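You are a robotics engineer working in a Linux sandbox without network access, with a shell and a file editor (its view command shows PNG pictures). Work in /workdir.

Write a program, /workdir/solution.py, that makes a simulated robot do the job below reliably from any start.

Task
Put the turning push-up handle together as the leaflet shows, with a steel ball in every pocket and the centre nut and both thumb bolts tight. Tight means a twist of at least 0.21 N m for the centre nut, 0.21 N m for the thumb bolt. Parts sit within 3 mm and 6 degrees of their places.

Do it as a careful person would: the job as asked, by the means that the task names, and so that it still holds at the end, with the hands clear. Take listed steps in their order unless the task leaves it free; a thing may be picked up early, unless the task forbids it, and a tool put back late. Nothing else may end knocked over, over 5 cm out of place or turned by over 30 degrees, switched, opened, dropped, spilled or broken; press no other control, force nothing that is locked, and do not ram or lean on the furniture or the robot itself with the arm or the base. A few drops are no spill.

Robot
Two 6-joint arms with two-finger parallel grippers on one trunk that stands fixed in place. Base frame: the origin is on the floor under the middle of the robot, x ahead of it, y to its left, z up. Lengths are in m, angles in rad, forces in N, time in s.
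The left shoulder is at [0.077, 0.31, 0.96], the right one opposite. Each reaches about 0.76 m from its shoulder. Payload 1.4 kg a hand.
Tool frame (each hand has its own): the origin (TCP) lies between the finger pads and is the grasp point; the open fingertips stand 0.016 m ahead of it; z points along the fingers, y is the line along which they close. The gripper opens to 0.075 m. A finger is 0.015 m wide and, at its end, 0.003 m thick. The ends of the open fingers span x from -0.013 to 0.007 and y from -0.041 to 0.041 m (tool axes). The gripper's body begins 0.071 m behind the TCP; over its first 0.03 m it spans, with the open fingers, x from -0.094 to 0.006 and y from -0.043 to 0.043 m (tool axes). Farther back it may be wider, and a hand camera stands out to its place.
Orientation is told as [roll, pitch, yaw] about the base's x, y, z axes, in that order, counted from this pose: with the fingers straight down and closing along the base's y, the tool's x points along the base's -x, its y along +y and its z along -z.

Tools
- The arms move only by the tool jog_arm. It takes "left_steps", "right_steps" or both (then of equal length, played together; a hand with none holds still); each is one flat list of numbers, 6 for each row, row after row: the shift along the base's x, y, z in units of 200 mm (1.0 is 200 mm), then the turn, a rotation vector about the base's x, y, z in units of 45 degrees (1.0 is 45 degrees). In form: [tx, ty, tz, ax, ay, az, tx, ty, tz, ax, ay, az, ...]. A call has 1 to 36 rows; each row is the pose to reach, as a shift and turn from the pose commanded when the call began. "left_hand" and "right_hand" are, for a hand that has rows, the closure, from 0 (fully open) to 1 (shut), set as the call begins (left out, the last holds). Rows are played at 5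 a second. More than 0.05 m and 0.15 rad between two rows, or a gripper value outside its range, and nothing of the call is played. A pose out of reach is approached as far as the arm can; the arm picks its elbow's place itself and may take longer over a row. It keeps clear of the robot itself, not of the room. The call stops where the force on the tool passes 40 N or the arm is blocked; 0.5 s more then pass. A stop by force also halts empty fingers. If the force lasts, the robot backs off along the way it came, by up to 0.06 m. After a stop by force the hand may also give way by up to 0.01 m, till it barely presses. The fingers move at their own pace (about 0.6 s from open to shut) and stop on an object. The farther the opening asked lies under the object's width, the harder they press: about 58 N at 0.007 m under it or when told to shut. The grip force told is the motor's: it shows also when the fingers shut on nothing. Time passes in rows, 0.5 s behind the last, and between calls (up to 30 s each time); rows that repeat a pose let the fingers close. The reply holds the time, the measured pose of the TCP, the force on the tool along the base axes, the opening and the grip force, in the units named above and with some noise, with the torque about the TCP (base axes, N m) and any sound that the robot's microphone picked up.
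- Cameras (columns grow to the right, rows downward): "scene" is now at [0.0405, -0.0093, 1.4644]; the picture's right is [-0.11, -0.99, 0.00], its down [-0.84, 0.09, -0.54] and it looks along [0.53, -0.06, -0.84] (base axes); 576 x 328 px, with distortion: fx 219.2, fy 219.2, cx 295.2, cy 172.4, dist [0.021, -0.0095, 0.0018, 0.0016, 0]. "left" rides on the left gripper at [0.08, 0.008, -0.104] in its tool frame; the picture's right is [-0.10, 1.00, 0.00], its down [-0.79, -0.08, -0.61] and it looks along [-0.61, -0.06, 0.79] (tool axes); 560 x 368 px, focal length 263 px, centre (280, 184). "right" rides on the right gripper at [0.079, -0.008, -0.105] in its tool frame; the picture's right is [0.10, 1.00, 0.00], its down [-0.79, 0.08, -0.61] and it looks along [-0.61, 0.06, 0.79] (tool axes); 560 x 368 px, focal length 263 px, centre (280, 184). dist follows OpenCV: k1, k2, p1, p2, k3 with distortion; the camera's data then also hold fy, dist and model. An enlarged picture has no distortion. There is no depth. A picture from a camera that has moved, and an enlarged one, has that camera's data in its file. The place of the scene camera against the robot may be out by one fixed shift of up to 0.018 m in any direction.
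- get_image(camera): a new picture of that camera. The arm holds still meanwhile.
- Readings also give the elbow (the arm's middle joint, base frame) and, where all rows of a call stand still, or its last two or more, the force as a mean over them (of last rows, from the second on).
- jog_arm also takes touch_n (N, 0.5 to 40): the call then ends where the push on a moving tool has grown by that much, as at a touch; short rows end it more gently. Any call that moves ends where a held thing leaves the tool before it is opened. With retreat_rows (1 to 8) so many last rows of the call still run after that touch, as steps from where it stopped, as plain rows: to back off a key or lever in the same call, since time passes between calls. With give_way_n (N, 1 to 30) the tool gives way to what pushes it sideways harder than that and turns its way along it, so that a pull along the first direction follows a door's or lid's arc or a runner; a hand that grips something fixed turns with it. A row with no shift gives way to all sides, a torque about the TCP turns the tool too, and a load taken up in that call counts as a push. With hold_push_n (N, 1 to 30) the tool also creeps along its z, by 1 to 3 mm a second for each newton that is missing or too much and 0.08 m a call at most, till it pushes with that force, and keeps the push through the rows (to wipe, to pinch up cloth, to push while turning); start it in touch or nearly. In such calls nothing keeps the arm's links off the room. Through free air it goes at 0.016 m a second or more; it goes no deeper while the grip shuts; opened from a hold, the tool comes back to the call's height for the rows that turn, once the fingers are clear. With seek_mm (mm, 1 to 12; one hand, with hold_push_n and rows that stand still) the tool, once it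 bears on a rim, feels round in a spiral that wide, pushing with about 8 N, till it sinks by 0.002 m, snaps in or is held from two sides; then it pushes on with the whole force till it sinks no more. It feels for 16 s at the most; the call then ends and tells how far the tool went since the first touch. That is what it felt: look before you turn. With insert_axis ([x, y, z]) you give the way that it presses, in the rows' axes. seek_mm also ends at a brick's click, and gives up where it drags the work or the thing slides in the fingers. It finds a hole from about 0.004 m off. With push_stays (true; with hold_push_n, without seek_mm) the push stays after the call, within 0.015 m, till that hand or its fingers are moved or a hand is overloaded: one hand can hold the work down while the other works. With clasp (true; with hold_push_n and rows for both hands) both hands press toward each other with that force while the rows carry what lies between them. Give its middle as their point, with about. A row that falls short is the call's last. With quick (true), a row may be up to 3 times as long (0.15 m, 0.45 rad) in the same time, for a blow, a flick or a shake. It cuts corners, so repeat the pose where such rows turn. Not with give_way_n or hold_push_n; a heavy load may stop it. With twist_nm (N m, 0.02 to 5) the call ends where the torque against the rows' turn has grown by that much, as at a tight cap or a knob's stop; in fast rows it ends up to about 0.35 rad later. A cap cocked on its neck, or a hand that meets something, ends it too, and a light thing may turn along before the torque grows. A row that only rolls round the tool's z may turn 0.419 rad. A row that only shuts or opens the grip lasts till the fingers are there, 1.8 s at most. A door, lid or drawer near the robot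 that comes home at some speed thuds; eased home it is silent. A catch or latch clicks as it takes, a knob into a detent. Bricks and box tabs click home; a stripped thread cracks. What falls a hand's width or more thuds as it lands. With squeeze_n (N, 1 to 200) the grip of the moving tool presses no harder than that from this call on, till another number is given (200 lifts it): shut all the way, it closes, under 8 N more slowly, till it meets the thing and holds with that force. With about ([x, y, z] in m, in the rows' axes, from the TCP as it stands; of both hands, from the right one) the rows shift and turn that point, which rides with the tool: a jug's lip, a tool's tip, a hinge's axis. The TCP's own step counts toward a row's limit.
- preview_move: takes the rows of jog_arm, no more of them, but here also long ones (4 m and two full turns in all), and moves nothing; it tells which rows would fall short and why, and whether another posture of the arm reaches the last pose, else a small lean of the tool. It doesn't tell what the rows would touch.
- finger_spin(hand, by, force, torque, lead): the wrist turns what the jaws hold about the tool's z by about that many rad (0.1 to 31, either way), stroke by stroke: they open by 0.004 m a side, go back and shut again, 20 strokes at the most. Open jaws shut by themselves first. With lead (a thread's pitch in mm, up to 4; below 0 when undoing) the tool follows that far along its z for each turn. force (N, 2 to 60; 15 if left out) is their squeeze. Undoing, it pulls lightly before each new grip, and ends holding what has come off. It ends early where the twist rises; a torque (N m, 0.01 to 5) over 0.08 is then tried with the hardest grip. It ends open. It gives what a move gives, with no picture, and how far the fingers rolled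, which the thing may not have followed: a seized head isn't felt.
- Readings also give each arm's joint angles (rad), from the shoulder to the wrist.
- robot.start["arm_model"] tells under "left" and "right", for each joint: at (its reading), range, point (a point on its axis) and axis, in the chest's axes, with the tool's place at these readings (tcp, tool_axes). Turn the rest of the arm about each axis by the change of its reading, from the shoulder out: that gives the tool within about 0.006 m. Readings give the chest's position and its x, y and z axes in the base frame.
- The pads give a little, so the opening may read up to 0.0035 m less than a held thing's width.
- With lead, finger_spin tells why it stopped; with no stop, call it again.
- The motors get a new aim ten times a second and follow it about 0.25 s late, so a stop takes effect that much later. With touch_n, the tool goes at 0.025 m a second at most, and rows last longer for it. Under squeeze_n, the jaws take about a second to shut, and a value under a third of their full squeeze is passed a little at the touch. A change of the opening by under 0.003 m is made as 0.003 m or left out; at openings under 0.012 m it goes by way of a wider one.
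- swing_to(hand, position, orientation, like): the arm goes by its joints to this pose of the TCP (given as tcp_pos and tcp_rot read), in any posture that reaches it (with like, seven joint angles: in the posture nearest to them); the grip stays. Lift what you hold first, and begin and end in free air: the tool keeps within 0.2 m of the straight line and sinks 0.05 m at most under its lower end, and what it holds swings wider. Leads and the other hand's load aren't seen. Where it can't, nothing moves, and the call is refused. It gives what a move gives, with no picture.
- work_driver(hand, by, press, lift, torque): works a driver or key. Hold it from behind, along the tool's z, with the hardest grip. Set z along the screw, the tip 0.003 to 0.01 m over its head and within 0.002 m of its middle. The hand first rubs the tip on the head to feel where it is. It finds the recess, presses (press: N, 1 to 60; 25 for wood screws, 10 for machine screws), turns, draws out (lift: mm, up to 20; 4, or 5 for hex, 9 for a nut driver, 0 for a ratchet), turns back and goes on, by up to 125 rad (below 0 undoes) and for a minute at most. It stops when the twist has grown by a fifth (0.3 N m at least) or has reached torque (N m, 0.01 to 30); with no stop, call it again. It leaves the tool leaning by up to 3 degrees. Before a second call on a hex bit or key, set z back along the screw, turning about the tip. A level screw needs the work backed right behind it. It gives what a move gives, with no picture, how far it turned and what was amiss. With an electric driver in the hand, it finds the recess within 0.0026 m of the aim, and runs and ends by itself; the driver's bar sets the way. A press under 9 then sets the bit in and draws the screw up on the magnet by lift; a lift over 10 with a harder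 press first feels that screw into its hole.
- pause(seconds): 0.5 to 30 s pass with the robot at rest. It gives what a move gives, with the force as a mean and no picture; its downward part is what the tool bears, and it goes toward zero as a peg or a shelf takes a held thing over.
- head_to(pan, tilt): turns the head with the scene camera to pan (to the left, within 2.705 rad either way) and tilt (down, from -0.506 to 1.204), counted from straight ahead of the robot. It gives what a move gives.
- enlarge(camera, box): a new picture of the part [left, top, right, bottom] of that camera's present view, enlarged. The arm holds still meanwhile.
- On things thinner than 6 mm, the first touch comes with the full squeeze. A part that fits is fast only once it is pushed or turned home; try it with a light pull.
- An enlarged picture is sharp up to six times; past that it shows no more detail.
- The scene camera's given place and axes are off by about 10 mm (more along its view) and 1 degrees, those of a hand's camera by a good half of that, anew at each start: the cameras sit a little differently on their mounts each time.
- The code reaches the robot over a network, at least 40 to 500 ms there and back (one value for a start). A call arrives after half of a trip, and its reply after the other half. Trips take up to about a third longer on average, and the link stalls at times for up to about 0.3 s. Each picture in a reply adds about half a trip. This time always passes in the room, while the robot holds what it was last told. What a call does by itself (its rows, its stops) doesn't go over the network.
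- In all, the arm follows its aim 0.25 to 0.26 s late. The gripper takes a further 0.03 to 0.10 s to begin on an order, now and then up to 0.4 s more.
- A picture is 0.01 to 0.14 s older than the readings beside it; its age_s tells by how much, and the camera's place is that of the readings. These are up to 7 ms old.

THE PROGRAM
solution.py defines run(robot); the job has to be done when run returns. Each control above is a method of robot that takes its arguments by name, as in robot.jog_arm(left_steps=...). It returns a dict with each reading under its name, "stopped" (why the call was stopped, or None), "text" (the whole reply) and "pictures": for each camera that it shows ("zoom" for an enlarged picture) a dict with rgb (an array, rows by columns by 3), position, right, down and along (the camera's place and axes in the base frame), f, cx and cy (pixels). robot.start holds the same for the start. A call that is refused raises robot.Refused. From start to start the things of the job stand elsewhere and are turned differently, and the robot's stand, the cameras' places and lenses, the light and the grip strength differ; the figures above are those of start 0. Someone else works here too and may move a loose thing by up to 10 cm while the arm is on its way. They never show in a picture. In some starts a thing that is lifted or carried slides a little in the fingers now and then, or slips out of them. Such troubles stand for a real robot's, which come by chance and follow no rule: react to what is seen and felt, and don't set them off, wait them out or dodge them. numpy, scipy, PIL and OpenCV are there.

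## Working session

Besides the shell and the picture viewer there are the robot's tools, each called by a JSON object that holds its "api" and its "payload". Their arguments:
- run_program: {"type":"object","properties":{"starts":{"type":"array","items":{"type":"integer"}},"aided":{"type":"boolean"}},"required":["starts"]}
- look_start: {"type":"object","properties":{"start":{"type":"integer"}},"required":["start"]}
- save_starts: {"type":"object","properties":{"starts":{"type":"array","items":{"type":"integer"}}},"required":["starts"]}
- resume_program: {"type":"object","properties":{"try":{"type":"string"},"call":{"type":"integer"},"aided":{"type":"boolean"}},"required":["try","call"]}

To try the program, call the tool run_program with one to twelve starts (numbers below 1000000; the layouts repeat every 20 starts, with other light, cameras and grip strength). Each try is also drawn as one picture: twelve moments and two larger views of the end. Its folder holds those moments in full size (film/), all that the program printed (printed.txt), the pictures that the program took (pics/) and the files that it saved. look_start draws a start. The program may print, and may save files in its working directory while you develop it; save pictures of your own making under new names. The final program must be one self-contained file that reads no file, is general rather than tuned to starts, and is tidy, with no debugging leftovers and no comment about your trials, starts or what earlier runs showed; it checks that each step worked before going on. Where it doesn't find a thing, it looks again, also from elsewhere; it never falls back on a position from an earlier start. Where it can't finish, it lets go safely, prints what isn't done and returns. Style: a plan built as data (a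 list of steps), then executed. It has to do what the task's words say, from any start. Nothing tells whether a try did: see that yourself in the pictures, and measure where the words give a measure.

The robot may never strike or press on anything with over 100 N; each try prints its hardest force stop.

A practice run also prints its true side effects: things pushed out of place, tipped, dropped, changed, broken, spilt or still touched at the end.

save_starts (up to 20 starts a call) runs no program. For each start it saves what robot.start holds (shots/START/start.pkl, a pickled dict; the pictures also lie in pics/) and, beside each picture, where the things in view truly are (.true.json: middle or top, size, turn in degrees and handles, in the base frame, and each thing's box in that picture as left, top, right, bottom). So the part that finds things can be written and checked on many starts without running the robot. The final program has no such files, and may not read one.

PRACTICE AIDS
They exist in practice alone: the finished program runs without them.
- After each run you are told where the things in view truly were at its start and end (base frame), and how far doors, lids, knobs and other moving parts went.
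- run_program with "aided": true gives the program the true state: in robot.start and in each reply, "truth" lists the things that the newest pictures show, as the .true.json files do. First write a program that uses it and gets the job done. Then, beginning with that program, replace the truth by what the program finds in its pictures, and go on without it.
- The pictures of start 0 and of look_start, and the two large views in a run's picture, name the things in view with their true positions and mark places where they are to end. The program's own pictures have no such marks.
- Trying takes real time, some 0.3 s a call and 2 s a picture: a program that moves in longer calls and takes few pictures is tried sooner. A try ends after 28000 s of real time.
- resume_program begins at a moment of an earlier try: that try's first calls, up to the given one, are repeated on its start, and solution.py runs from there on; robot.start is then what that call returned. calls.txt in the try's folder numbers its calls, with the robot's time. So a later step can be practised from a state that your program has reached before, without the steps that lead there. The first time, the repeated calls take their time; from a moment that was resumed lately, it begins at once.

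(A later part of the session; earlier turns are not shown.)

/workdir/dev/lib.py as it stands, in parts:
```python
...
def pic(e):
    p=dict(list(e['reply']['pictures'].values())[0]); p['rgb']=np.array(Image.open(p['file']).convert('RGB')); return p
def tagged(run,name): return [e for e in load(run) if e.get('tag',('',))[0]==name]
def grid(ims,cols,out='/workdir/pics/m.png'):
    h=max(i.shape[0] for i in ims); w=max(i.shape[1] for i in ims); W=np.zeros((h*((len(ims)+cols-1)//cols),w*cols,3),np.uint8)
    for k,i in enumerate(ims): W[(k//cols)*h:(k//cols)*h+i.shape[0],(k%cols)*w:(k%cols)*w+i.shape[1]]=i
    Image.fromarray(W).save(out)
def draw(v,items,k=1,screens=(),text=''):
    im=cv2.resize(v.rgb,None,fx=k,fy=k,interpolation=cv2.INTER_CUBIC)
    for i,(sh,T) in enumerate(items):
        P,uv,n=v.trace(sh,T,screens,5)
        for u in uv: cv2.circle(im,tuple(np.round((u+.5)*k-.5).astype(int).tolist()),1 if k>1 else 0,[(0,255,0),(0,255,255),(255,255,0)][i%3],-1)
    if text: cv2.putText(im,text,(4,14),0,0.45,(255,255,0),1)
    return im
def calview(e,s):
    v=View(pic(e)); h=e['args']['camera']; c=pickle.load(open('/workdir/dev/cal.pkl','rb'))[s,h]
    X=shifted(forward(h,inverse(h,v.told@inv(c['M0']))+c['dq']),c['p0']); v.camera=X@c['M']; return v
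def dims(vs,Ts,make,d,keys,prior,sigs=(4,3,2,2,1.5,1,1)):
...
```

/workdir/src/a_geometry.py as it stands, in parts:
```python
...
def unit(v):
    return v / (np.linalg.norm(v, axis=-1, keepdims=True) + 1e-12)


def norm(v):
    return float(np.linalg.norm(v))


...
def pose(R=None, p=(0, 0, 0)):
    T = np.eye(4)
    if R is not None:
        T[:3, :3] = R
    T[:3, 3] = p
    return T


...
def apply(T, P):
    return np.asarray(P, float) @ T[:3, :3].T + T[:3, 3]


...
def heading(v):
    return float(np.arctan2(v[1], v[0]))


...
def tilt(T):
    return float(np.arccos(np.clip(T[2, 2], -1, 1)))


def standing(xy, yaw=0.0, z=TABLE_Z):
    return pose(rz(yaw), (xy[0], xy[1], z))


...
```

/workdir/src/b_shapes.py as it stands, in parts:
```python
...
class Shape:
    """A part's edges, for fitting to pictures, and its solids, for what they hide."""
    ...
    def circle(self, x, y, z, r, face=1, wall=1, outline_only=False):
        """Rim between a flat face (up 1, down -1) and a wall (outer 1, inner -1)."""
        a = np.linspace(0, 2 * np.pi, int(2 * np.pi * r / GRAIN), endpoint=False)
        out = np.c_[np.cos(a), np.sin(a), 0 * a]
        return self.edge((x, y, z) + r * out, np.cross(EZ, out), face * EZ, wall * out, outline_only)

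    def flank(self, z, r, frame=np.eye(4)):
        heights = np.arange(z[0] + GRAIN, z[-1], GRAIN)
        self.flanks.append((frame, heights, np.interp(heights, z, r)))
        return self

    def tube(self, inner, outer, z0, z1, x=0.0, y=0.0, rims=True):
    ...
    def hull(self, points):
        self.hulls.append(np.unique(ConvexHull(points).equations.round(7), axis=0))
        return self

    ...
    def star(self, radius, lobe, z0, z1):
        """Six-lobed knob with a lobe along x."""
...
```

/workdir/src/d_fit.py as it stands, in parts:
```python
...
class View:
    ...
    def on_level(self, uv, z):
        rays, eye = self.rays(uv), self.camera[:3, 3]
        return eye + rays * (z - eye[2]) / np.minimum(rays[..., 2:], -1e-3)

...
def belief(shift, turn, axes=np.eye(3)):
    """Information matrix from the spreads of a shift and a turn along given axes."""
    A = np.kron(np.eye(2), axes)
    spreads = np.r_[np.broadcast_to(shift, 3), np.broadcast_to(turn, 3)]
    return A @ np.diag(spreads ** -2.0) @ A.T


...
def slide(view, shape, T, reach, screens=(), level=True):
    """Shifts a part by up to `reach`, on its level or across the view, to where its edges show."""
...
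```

View /workdir/pics/m_thum.png

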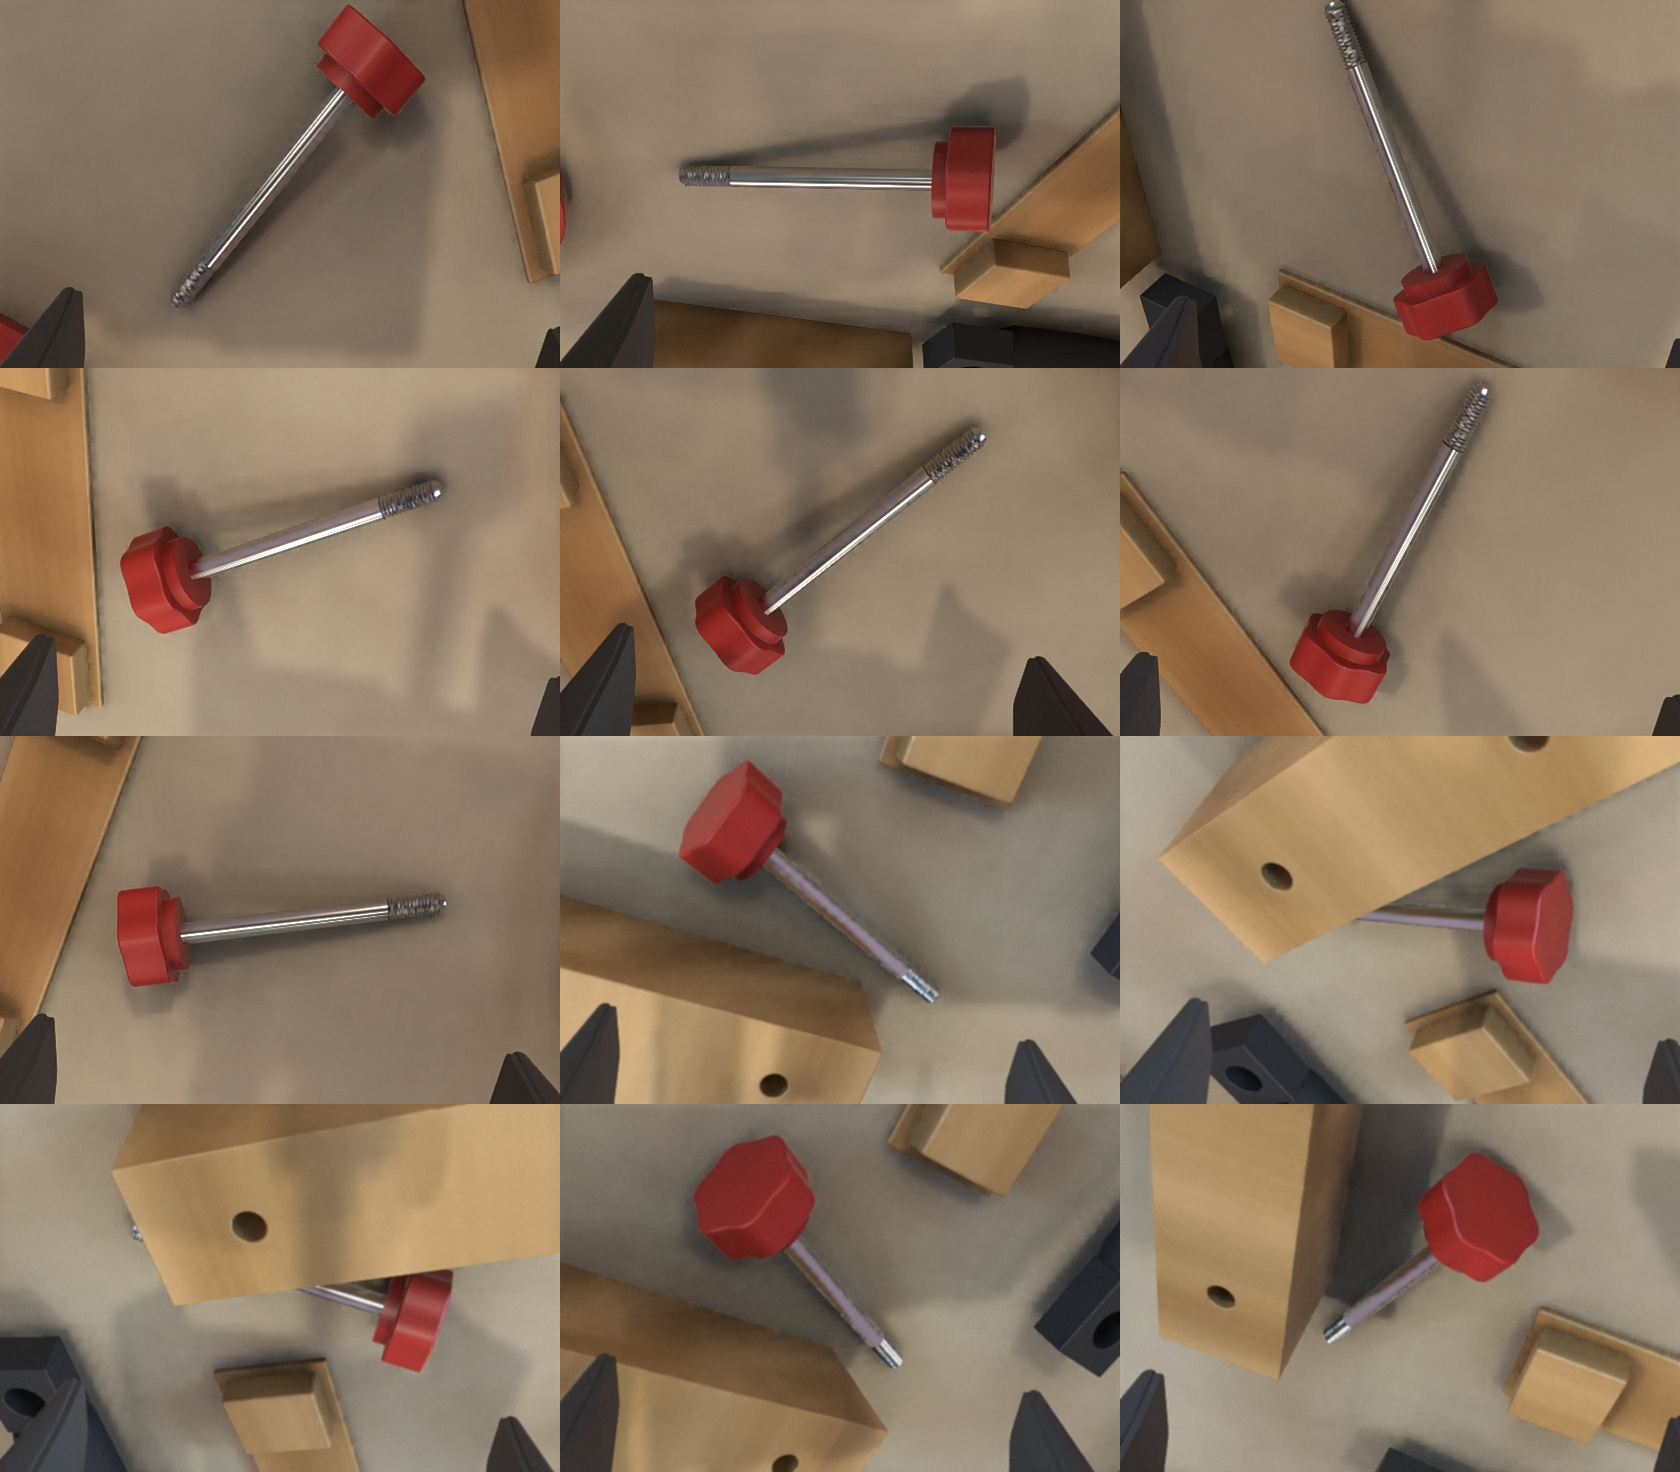

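View /workdir/pics/m_grip.png

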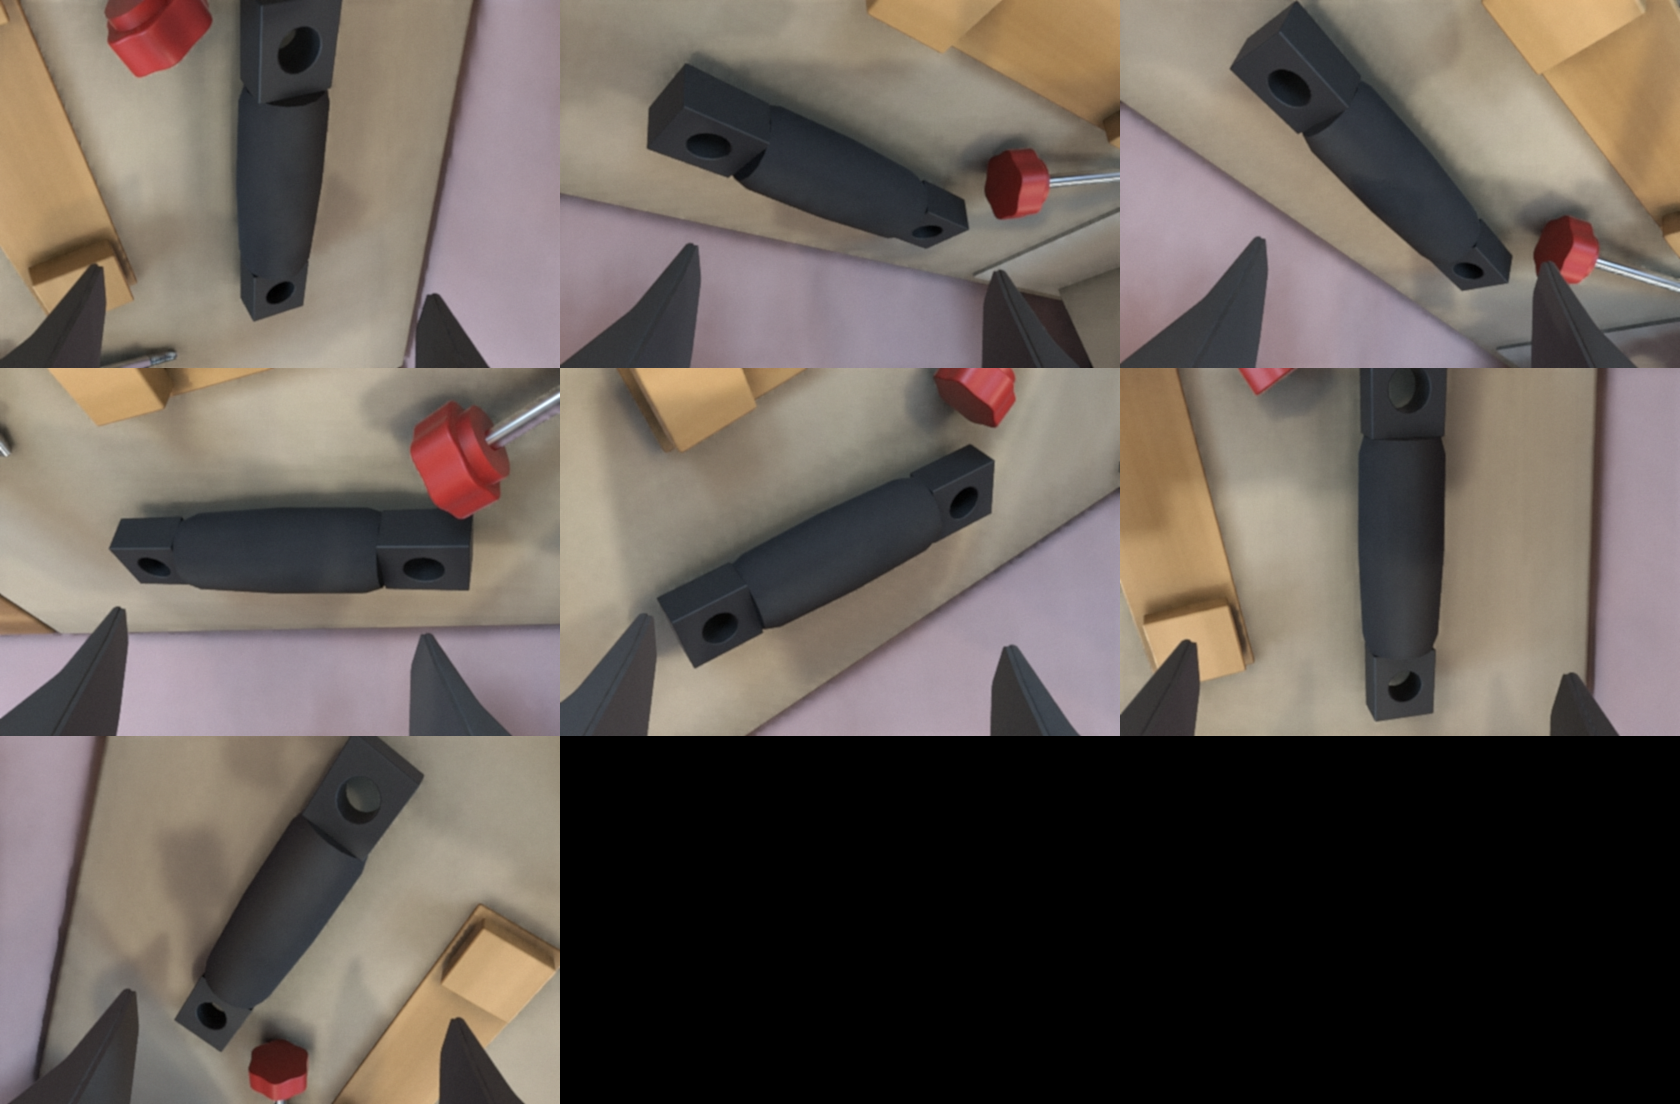

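```bash
cd /workdir/dev; cat > t11.py <<'E'
from lib import *
def bolt(d):
    s=Shape().star(d['r'],d['l'],d['z1'],d['L']).tube(0,d['rh'],d['z0'],d['z1']).tube(0,d['rs'],0.002,d['z0'],rims=False)
    s.circle(0,0,d['zt'],d['rt'],-1); return s
d=dict(r=.0137,l=.0009,z1=.079,L=.091,rh=.0105,z0=.075,rs=.003,zt=0.0,rt=.002)
def lying(c,yaw,roll): 
    R=rz(yaw)@ry(82*DEG)@rz(roll); return pose(R,np.array(c)-R[:,2]*.0455)
vs=[];Ts=[]
for s,c,y0 in ((0,(0.535,-0.245,0.749),-174),(10,(0.552,-0.341,0.749),-86)):
    V=[calview(e,s) for e in tagged(f'005_start{s}','thumb bolt')]
    best=[]
    for yaw in (y0,y0+90,y0+180,y0+270):
        for roll in (0,30):
            T,sc=slide(V[0],bolt(d),lying(c,yaw*DEG,roll*DEG),0.008); best.append((sc,yaw,roll,T))
    best.sort(key=lambda b:-b[0]); print([b[:3] for b in best]); T0=best[0][3]
    for v in V:
        T,sc=slide(v,bolt(d),T0,0.005)
        f=fit([v],bolt(d),T,belief([.003,.003,.001],[.03,.03,.1],T[:3,:3]),spreads=(10,8,6,4,3,2,1.5,1)); print(round(f.quality,2),end=' ')
        if f.quality>.35: vs.append(v); Ts.append(f.pose)
d,Ts=dims(vs,Ts,bolt,d,['r','l','z1','rh','z0','rs','zt','rt'],belief([.003,.003,.001],.05),(6,4,3,2,2,1.5,1,1))
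for T in Ts: print(apply(T,[0,0,.0455]),tilt(T)/DEG,heading(T[:3,2])/DEG,T[2,:2])
ims=[draw(vs[i],[(bolt(d),Ts[i])],1.0) for i in (0,1,3,6,7,8)]
def bar(d):
    s=Shape(); X=pose(ry(np.pi/2))
    xs=np.linspace(-d['x0'],d['x0'],21); r=d['re']+(d['rm']-d['re'])*np.cos(xs/d['x0']*np.pi/2)
    s.flank(xs,r,X)
    a=np.arange(16)*np.pi/8
    s.hull([(x,q*np.cos(t),q*np.sin(t)) for x,q in zip(xs[::5],r[::5]) for t in a])
    for k in (1,-1):
        s.box((min(k*d['x0'],k*d['L']),-d['w'],-d['h']),(max(k*d['x0'],k*d['L']),d['w'],d['h']))
        s.circle(k*d['x'],0,d['h'],d['ri'],1,1).circle(k*d['x'],0,-d['h'],d['ri'],-1,-1)
    return s
d=dict(x0=.041,re=.014,rm=.0165,L=.07,w=.013,h=.011,x=.055,ri=.0065)
vs=[calview(e,10) for e in tagged('005_start10','grip bar')]; Ts=[]
for v in vs:
    T,sc=slide(v,bar(d),standing((0.653,-0.262),82*DEG,.7565),.008)
    f=fit([v],bar(d),T,belief([.003,.003,.002],[.1,.02,.05],T[:3,:3]),spreads=(10,8,6,4,3,2,1.5,1)); Ts.append(f.pose); print(round(f.quality,2),end=' ')
d,Ts=dims(vs,Ts,bar,d,['x0','re','rm','w','h','x','ri'],belief(.003,.05),(6,4,3,2,2,1.5,1,1))
for T in Ts: print(T[:3,3],tilt(T)/DEG)
ims+=[draw(vs[i],[(bar(d),Ts[i])],1.0) for i in (0,1,3,4,5,6)]
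grid(ims,3)
E
python3 t11.py
```

```text
[(0.1658352014799826, 6, 30), (0.16150716036686058, 6, 0), (0.14372955144837846, -174, 30), (0.14348370438322014, -174, 0), (0.03587891857696933, -84, 30), (0.033580434733423696, -84, 0), (0.031180506601383547, 96, 30), (0.029751757985537815, 96, 0)]
0.22 0.35 0.28 0.24 0.28 0.26 0.26 [(0.1562124100406613, 4, 30), (0.1520202003712217, 4, 0), (0.12243659065683507, -86, 0), (0.11449088119879001, 184, 30), (0.1131258701932603, 184, 0), (0.11053334620960972, -86, 30), (0.09401384313055809, 94, 30), (0.09345990961248224, 94, 0)]
0.23 0.16 0.17 0.22 0.17 0.18 0.25 {'r': 13.3, 'l': 0.31, 'z1': 78.38, 'rh': 10.98, 'z0': 74.3, 'rs': 2.81, 'zt': -0.09, 'rt': 2.0}
[ 0.5307 -0.2447  0.7497] 82.41415398581417 7.163584189337787 [-0.8604  0.4923]Traceback (most recent call last):
  File "/workdir/dev/t11.py", line 22, in <module>
    ims=[draw(vs[i],[(bolt(d),Ts[i])],1.0) for i in (0,1,3,6,7,8)]
              ~~^^^
IndexError: list index out of range
```

View /workdir/pics/m.png

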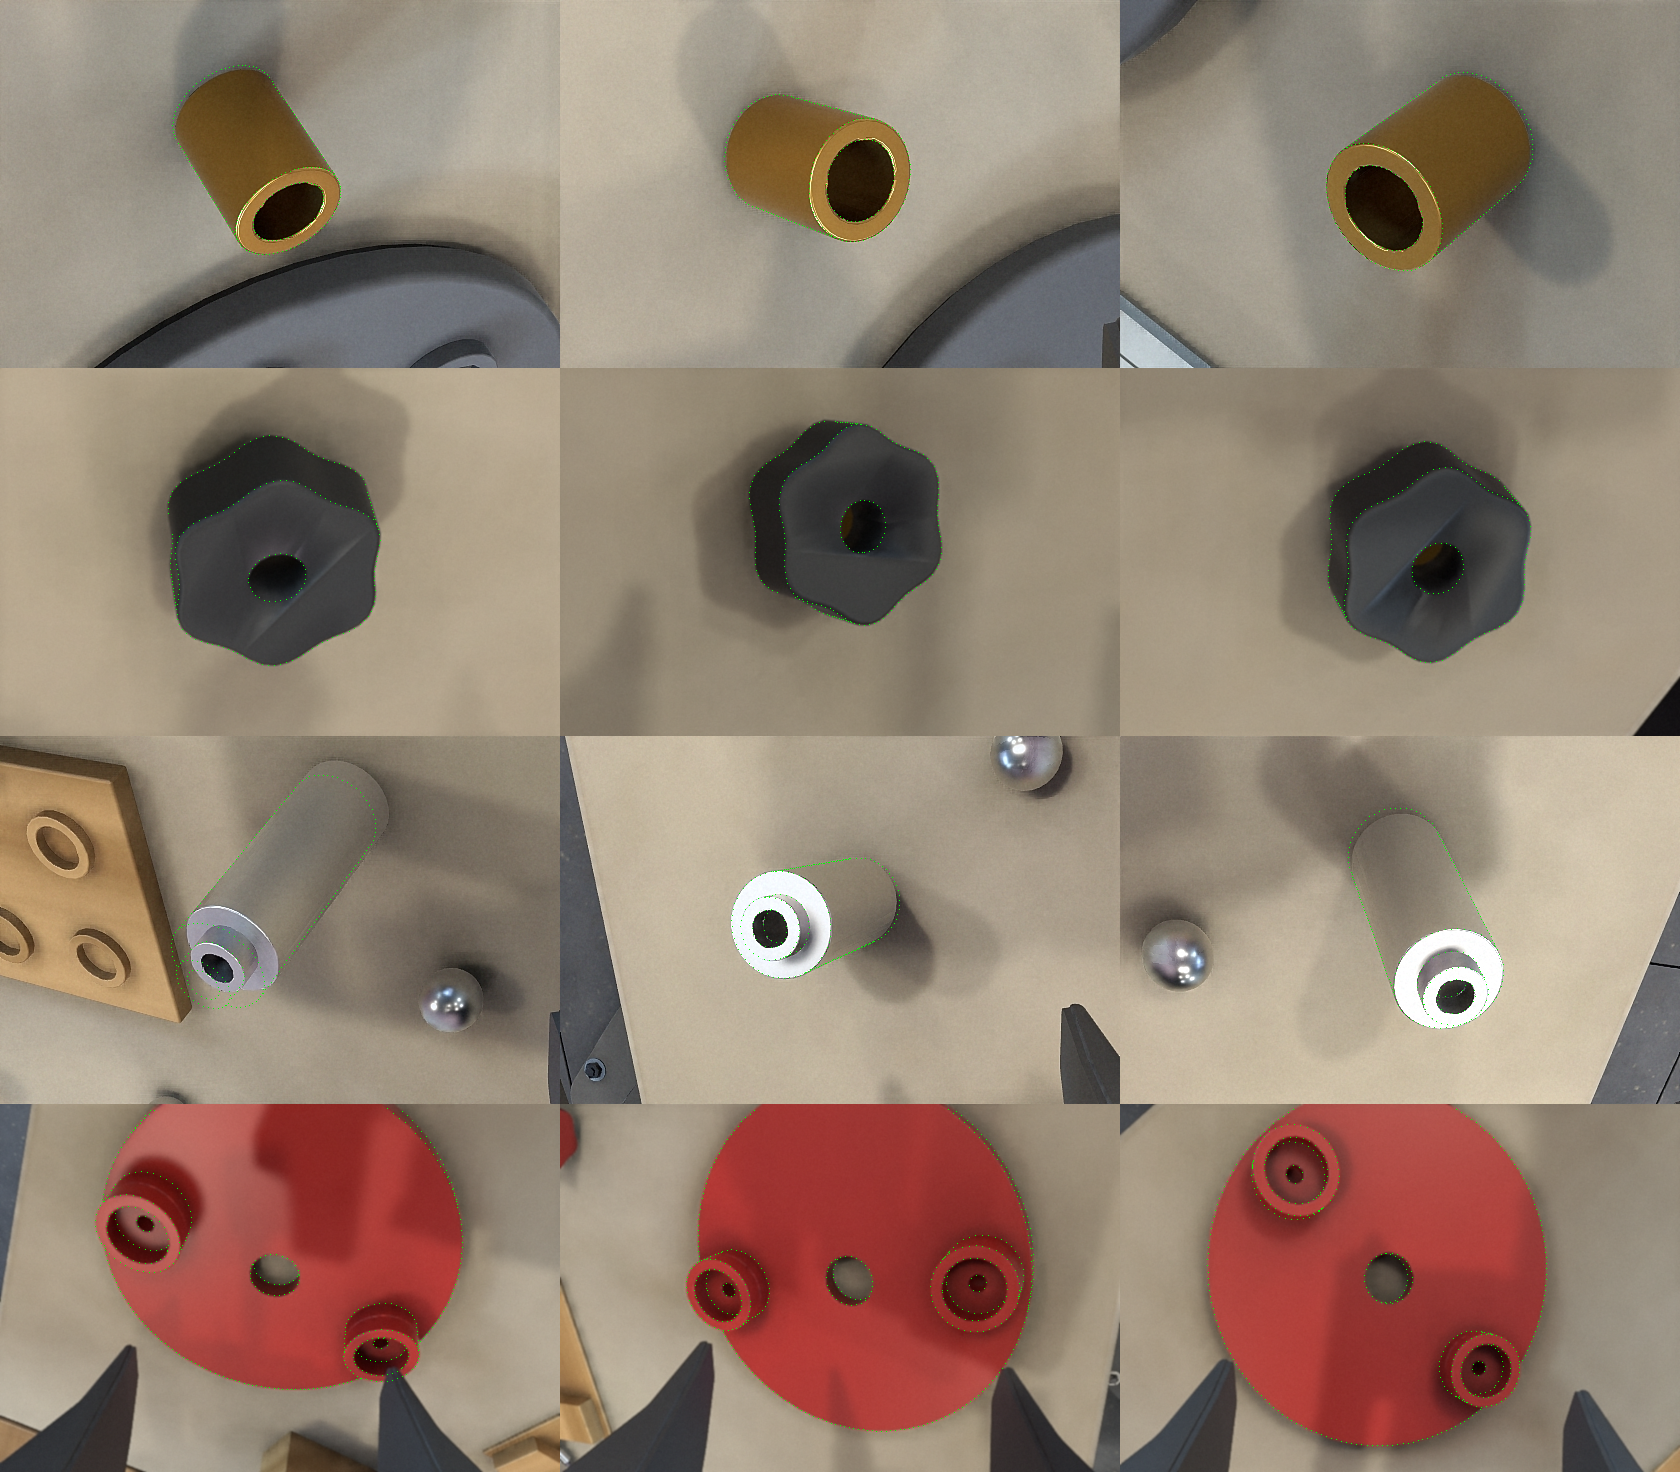

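```bash
cd /workdir/dev; sed -i 's/for yaw in (y0,y0+90,y0+180,y0+270):/for yaw in range(0,360,4):/; s/print(\[b\[:3\] for b in best\])/print([b[:3] for b in best[:3]])/' t11.py; python3 t11.py
```

```text
[(0.46215301513671875, 32, 0), (0.44866977117757884, 32, 30), (0.401249817439488, 36, 0)]
0.78 0.9 0.84 0.83 0.81 0.75 0.79 [(0.44812904916158536, 156, 30), (0.439724874968576, 156, 0), (0.39837404576743524, 160, 30)]
0.7 0.47 0.46 0.64 0.62 0.64 0.75 {'r': 13.75, 'l': 0.82, 'z1': 79.4, 'rh': 10.31, 'z0': 75.34, 'rs': 2.41, 'zt': 0.87, 'rt': 0.43}
[ 0.5342 -0.2453  0.7484] 80.29213325836302 32.25050670971654 [-0.9846 -0.0455]
[ 0.5326 -0.2444  0.748 ] 82.86896961790553 30.467122400043916 [-0.9914 -0.0419]
[ 0.5333 -0.2466  0.7478] 81.54366938691086 31.648104407553262 [-0.9867 -0.0689]
[ 0.5348 -0.2482  0.7474] 81.21584749445128 31.89186656939075 [-0.986  -0.0671]
[ 0.5343 -0.2467  0.7471] 81.13499273692733 32.27313116994982 [-0.9871 -0.0437]
[ 0.5343 -0.2468  0.748 ] 81.33132189792157 32.35943235181267 [-0.9865 -0.0633]
[ 0.5341 -0.2449  0.7477] 81.4513580957083 31.36856377072199 [-0.9882 -0.0376]
[ 0.5516 -0.3411  0.7482] 82.3685422244228 155.50268188222236 [-0.8006  0.5843]
[ 0.5504 -0.3424  0.7485] 83.01143719316941 155.85659859532922 [-0.7814  0.6121]
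[ 0.5508 -0.3449  0.7477] 80.38750214966923 156.07721194923658 [-0.8446  0.5086]
[ 0.5498 -0.3434  0.7483] 81.58925143711325 155.10793369185697 [-0.8272  0.5425]
[ 0.5502 -0.3428  0.748 ] 82.2382934035254 155.47049314880317 [-0.7608  0.6348]
[ 0.5512 -0.3417  0.7481] 81.90986857437521 156.11447899449269 [-0.7897  0.5972]
[ 0.5519 -0.3423  0.748 ] 82.21477332074944 155.76414734814855 [-0.8348  0.5337]
0.61 0.43 0.42 0.47 0.5 0.83 0.72 {'x0': 40.44, 're': 14.71, 'rm': 16.05, 'w': 12.74, 'h': 7.75, 'x': 55.31, 'ri': 6.77}
[ 0.6529 -0.2627  0.7549] 1.258589156530871
[ 0.6528 -0.2642  0.7538] 1.6789180216685657
[ 0.6537 -0.2623  0.7536] 1.8030650440912257
[ 0.6467 -0.2609  0.7594] 1.4326185197483041
[ 0.6544 -0.2626  0.753 ] 1.960134299959319
[ 0.6535 -0.2621  0.7549] 2.438785221358425
[ 0.6532 -0.2649  0.7545] 1.4199006978220379
```

View /workdir/pics/m.png

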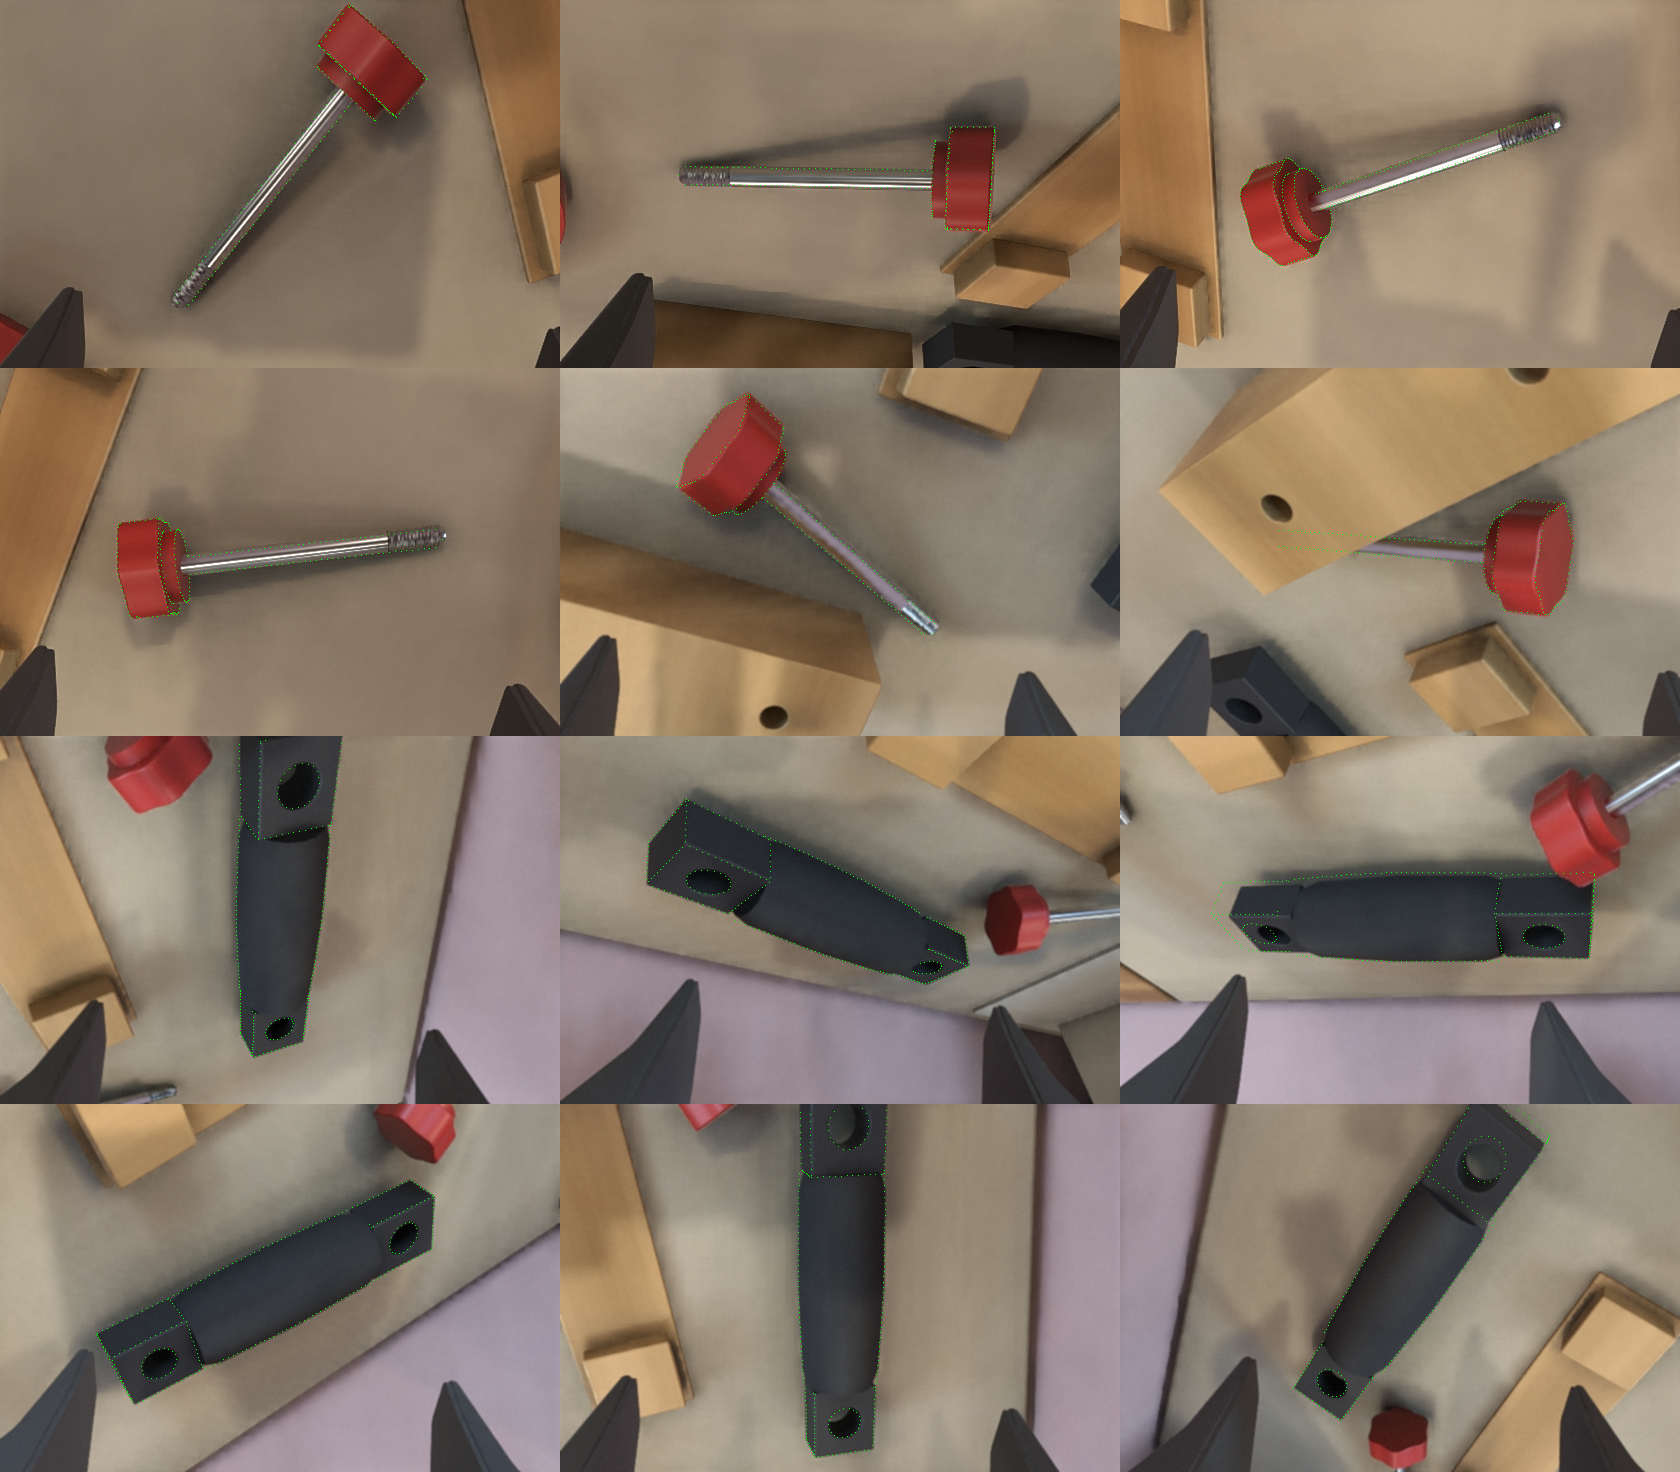

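```bash
cd /workdir/dev; cat > t12.py <<'E'
from lib import *
def bar(d):
    s=Shape(); X=pose(ry(np.pi/2))
    xs=np.linspace(-d['x0'],d['x0'],21); r=d['re']+(d['rm']-d['re'])*np.cos(xs/d['x0']*np.pi/2)
    s.flank(xs[1:-1],r[1:-1],X)
    a=np.arange(16)*np.pi/8
    s.hull([(x,q*np.cos(t),q*np.sin(t)) for x,q in zip(xs[::5],r[::5]) for t in a])
    for k in (1,-1):
        s.box((min(k*d['x0'],k*d['L']),-d['w'],-d['h0']),(max(k*d['x0'],k*d['L']),d['w'],d['h']))
        s.circle(k*d['x'],0,d['h'],d['ri'],1,1)
    return s
d=dict(x0=.0405,re=.0145,rm=.0163,L=.07,w=.013,h=.008,h0=.008,x=.055,ri=.0066)
vs=[calview(e,10) for e in tagged('005_start10','grip bar')]; Ts=[]
for v in vs:
    T,sc=slide(v,bar(d),standing((0.653,-0.262),82*DEG,.755),.008)
    f=fit([v],bar(d),T,belief([.003,.003,.002],[.1,.02,.05],T[:3,:3]),spreads=(10,8,6,4,3,2,1.5,1)); Ts.append(f.pose); print(round(f.quality,2),end=' ')
for i in range(2): d,Ts=dims(vs,Ts,bar,d,['x0','re','rm','w','h','h0','L','ri'],belief(.003,.05),(6,4,3,2,2,1.5,1,1))
for T in Ts: print(T[:3,3],tilt(T)/DEG)
ims=[]
for n in ('tray','rest','block'):
    E=tagged('005_start0',n); ims+=[pic(E[i])['rgb'] for i in (0,2,5)]
grid(ims,3)
E
python3 t12.py
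```

```text
0.94 0.88 0.89 0.89 0.97 0.93 0.88 {'x0': 40.21, 're': 14.85, 'rm': 16.09, 'w': 12.86, 'h': 7.68, 'h0': 7.52, 'L': 69.79, 'ri': 6.82}
{'x0': 40.2, 're': 14.82, 'rm': 16.06, 'w': 12.85, 'h': 7.66, 'h0': 7.49, 'L': 69.72, 'ri': 6.8}
[ 0.6531 -0.2631  0.7544] 0.7830658481317876
[ 0.6531 -0.2642  0.7535] 0.9604569908617177
[ 0.6535 -0.2626  0.7538] 1.2705033865386826
[ 0.6543 -0.2623  0.7545] 1.140437184774413
[ 0.6541 -0.2628  0.7533] 1.3202465310093354
[ 0.6536 -0.2622  0.7546] 1.6059603360066714
[ 0.6536 -0.2627  0.7541] 0.3538826166621359
```

View /workdir/pics/m.png

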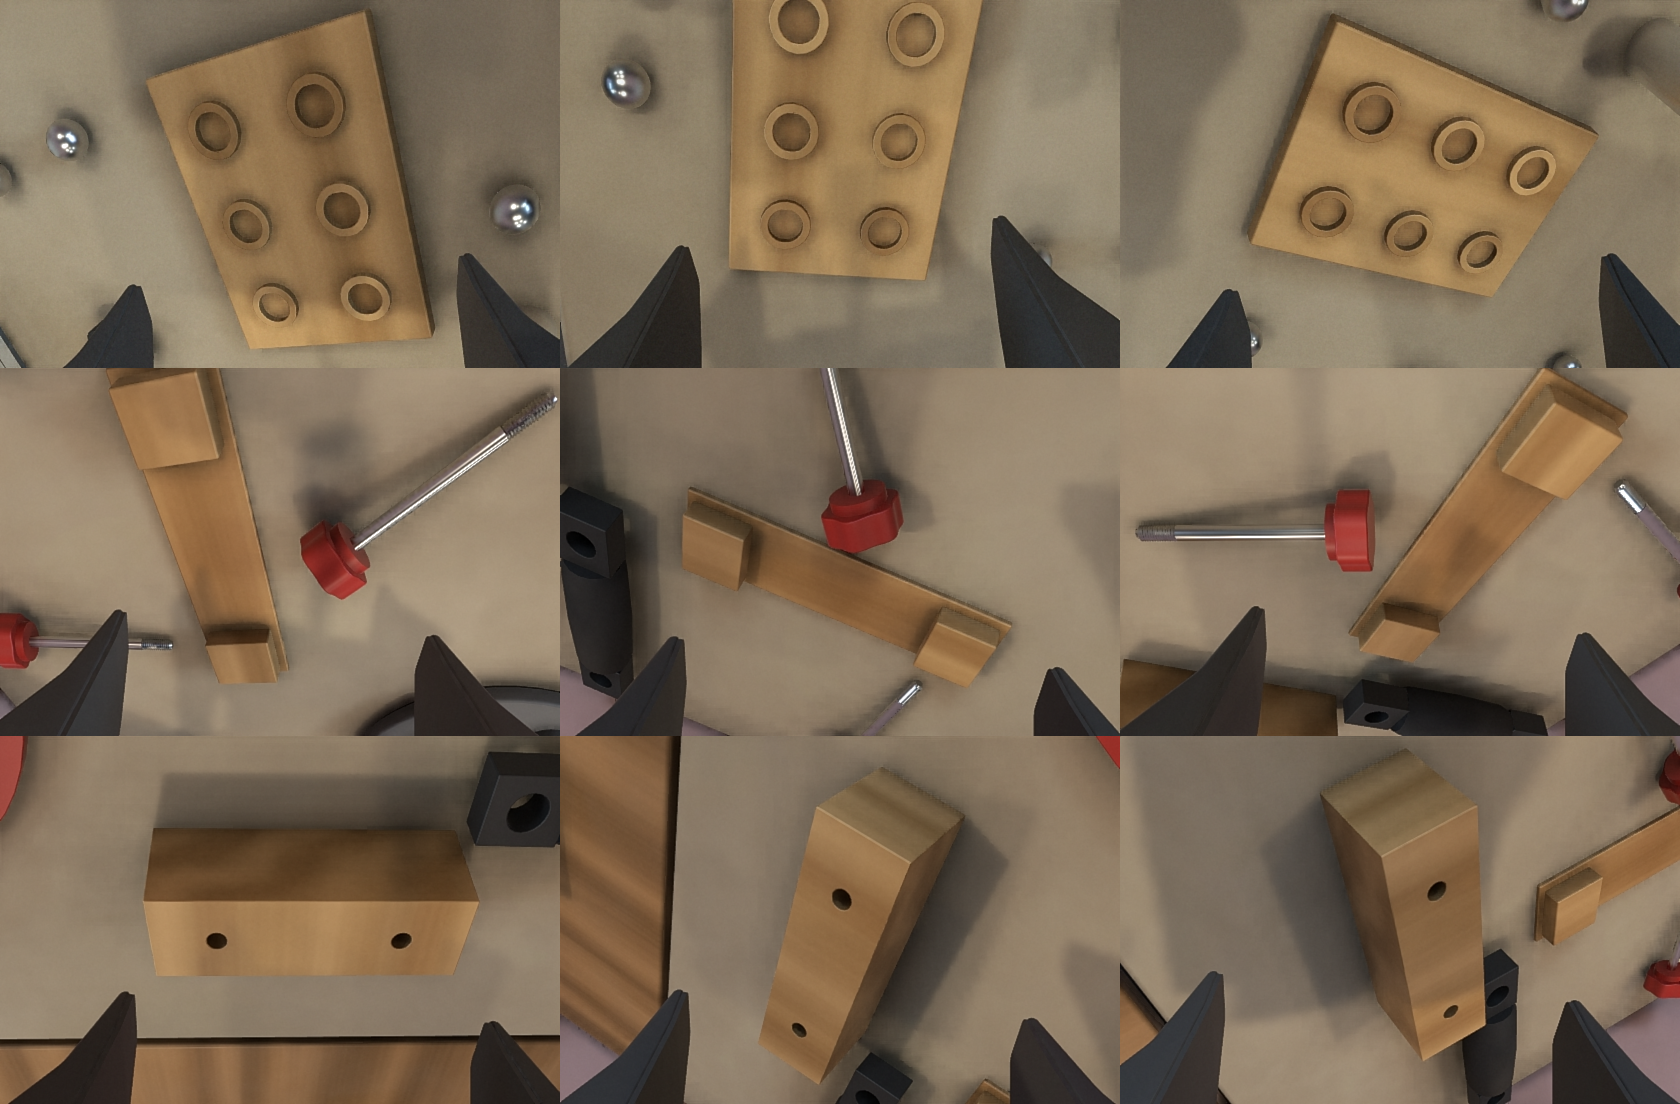

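```bash
cd /workdir/dev; cat > t13.py <<'E'
from lib import *
V={n:[calview(e,0) for e in tagged('005_start0',n)] for n in ('tray','rest','block')}
P=V['tray'][0].on_level(np.array([(148,80),(368,10),(431,338),(250,349),(216,131),(315,104),(247,224),(343,209),(275,302),(366,297)]),.748); print(P, [norm(P[i]-P[(i+1)%4]) for i in range(4)],norm(P[4]-P[5]),norm(P[4]-P[6]))
c=P[:4].mean(0); Tt=standing(c,heading(P[2]-P[1]))
def tray(d):
    s=Shape().box((-d['a'],-d['b'],0),(d['a'],d['b'],d['h']))
    for x in (-1,0,1):
        for y in (-1,1): s.tube(d['ri'],d['ro'],d['h'],d['t'],x*d['x'],y*d['y'])
    return s
dt=dict(a=norm(P[2]-P[1])/2,b=norm(P[0]-P[1])/2,h=.008,ri=.0075,ro=.0105,t=.011,x=norm(P[4]-P[6]),y=norm(P[4]-P[5])/2)
P=V['rest'][2].on_level(np.array([(130,119),(452,258)]),.742); print(P,norm(P[0]-P[1])); 
u=unit(P[1]-P[0]); c=P.mean(0)+np.cross(u,EZ)*.016; Tr=standing(c,heading(u))
def rest(d):
    s=Shape().box((-d['a'],-d['b'],0),(d['a'],d['b'],d['h']))
    for k in (1,-1): s.box((k*d['x']-d['c'],-d['e'],d['h']),(k*d['x']+d['c'],d['e'],d['t']))
    return s
dr=dict(a=norm(P[0]-P[1])/2,b=.016,h=.002,x=.055,c=.013,e=.013,t=.014)
B=V['block'][0].on_level(np.array([(154,92),(455,94)]),.74); print(B,norm(B[0]-B[1]))
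for z in (.78,.785,.79,.795):
    P=V['block'][0].on_level(np.array([(144,165),(478,165),(453,239),(157,239)]),z); print(z,P[:2],norm(P[0]-P[1]),norm(P[1]-P[2]))
P=V['block'][0].on_level(np.array([(144,165),(478,165),(453,239),(157,239)]),.785)
Tb=standing(P.mean(0),heading(P[1]-P[0]))
def block(d): return Shape().box((-d['a'],-d['b'],0),(d['a'],d['b'],d['h'])).circle(d['x'],0,d['h'],d['r']).circle(-d['x'],0,d['h'],d['r'])
db=dict(a=norm(P[0]-P[1])/2,b=norm(P[1]-P[2])/2,h=.045,x=.04,r=.004)
ims=[]
for n,mk,d,T0 in (('tray',tray,dt,Tt),('rest',rest,dr,Tr),('block',block,db,Tb)):
    Ts=[fit([v],mk(d),slide(v,mk(d),T0,.008)[0],belief([.003,.003,.001],[.003,.003,.05]),spreads=(10,8,6,4,3)).pose for v in V[n]]
    for i in range(2): d,Ts=dims(V[n],Ts,mk,d,list(d),belief([.003,.003,.001],[.003,.003,.05]),(10,8,6,4,3,2,2,1.5,1,1))
    print(n,[round(fit([v],mk(d),T,belief(.01,.1),spreads=(1,)).quality,2) for v,T in zip(V[n],Ts)],Ts[0][:3,3],heading(Ts[0][:3,0])/DEG)
    ims+=[draw(V[n][i],[(mk(d),Ts[i])]) for i in (0,2,5)]
grid(ims,3)
E
python3 t13.py
```

```text
[[0.4662 0.1068 0.748 ]
 [0.3856 0.1062 0.748 ]
 [0.3869 0.2194 0.748 ]
 [0.4674 0.2192 0.748 ]
 [0.4472 0.1282 0.748 ]
 [0.4087 0.1274 0.748 ]
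 [0.4477 0.1631 0.748 ]
 [0.4085 0.1634 0.748 ]
 [0.4474 0.1973 0.748 ]
 [0.4085 0.1991 0.748 ]] [0.0806300500572168, 0.11323924429525473, 0.0805420200127228, 0.11246776949529437] 0.03841851644761133 0.034913966770322984
[[ 0.5983 -0.2985  0.742 ]
 [ 0.5978 -0.151   0.742 ]] 0.14750542939610953
[[ 0.502  -0.3632  0.74  ]
 [ 0.6198 -0.3619  0.74  ]] 0.11773469387388692
0.78 [[ 0.5014 -0.366   0.78  ]
 [ 0.6211 -0.3644  0.78  ]] 0.11973905235784836 0.036636504259568686
0.785 [[ 0.5024 -0.3621  0.785 ]
 [ 0.6188 -0.3605  0.785 ]] 0.11645075977741862 0.03563038685044147
0.79 [[ 0.5034 -0.3582  0.79  ]
 [ 0.6165 -0.3566  0.79  ]] 0.11316246719698889 0.03462426944131424
0.795 [[ 0.5044 -0.3543  0.795 ]
 [ 0.6142 -0.3527  0.795 ]] 0.10987417461655903 0.03361815203218707
{'a': 57.07, 'b': 40.83, 'h': 7.21, 'ri': 8.3, 'ro': 8.16, 't': 8.55, 'x': 35.61, 'y': 19.81}
{'a': 57.12, 'b': 40.86, 'h': 7.23, 'ri': 8.31, 'ro': 8.17, 't': 8.57, 'x': 35.68, 'y': 19.83}
tray [0.72, 0.7, 0.71, 0.68, 0.67, 0.73, 0.58] [0.428  0.1634 0.7385] 90.01779486820482
{'a': 74.43, 'b': 19.86, 'h': 0.09, 'x': 57.71, 'c': 13.7, 'e': 15.81, 't': 10.76}
{'a': 74.41, 'b': 19.81, 'h': 0.23, 'x': 57.7, 'c': 13.7, 'e': 15.8, 't': 10.79}
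rest [0.88, 0.91, 0.92, 0.74, 0.85, 0.88, 0.81] [ 0.6202 -0.2268  0.7404] 90.41729572594984
{'a': 59.0, 'b': 17.67, 'h': 44.09, 'x': 38.13, 'r': 0.09}
{'a': 59.0, 'b': 17.66, 'h': 44.15, 'x': 38.11, 'r': 0.07}
block [0.93, 0.93, 0.93, 0.91, 0.97, 0.93, 0.94] [ 0.5609 -0.3801  0.7399] 0.7434123223864794
```

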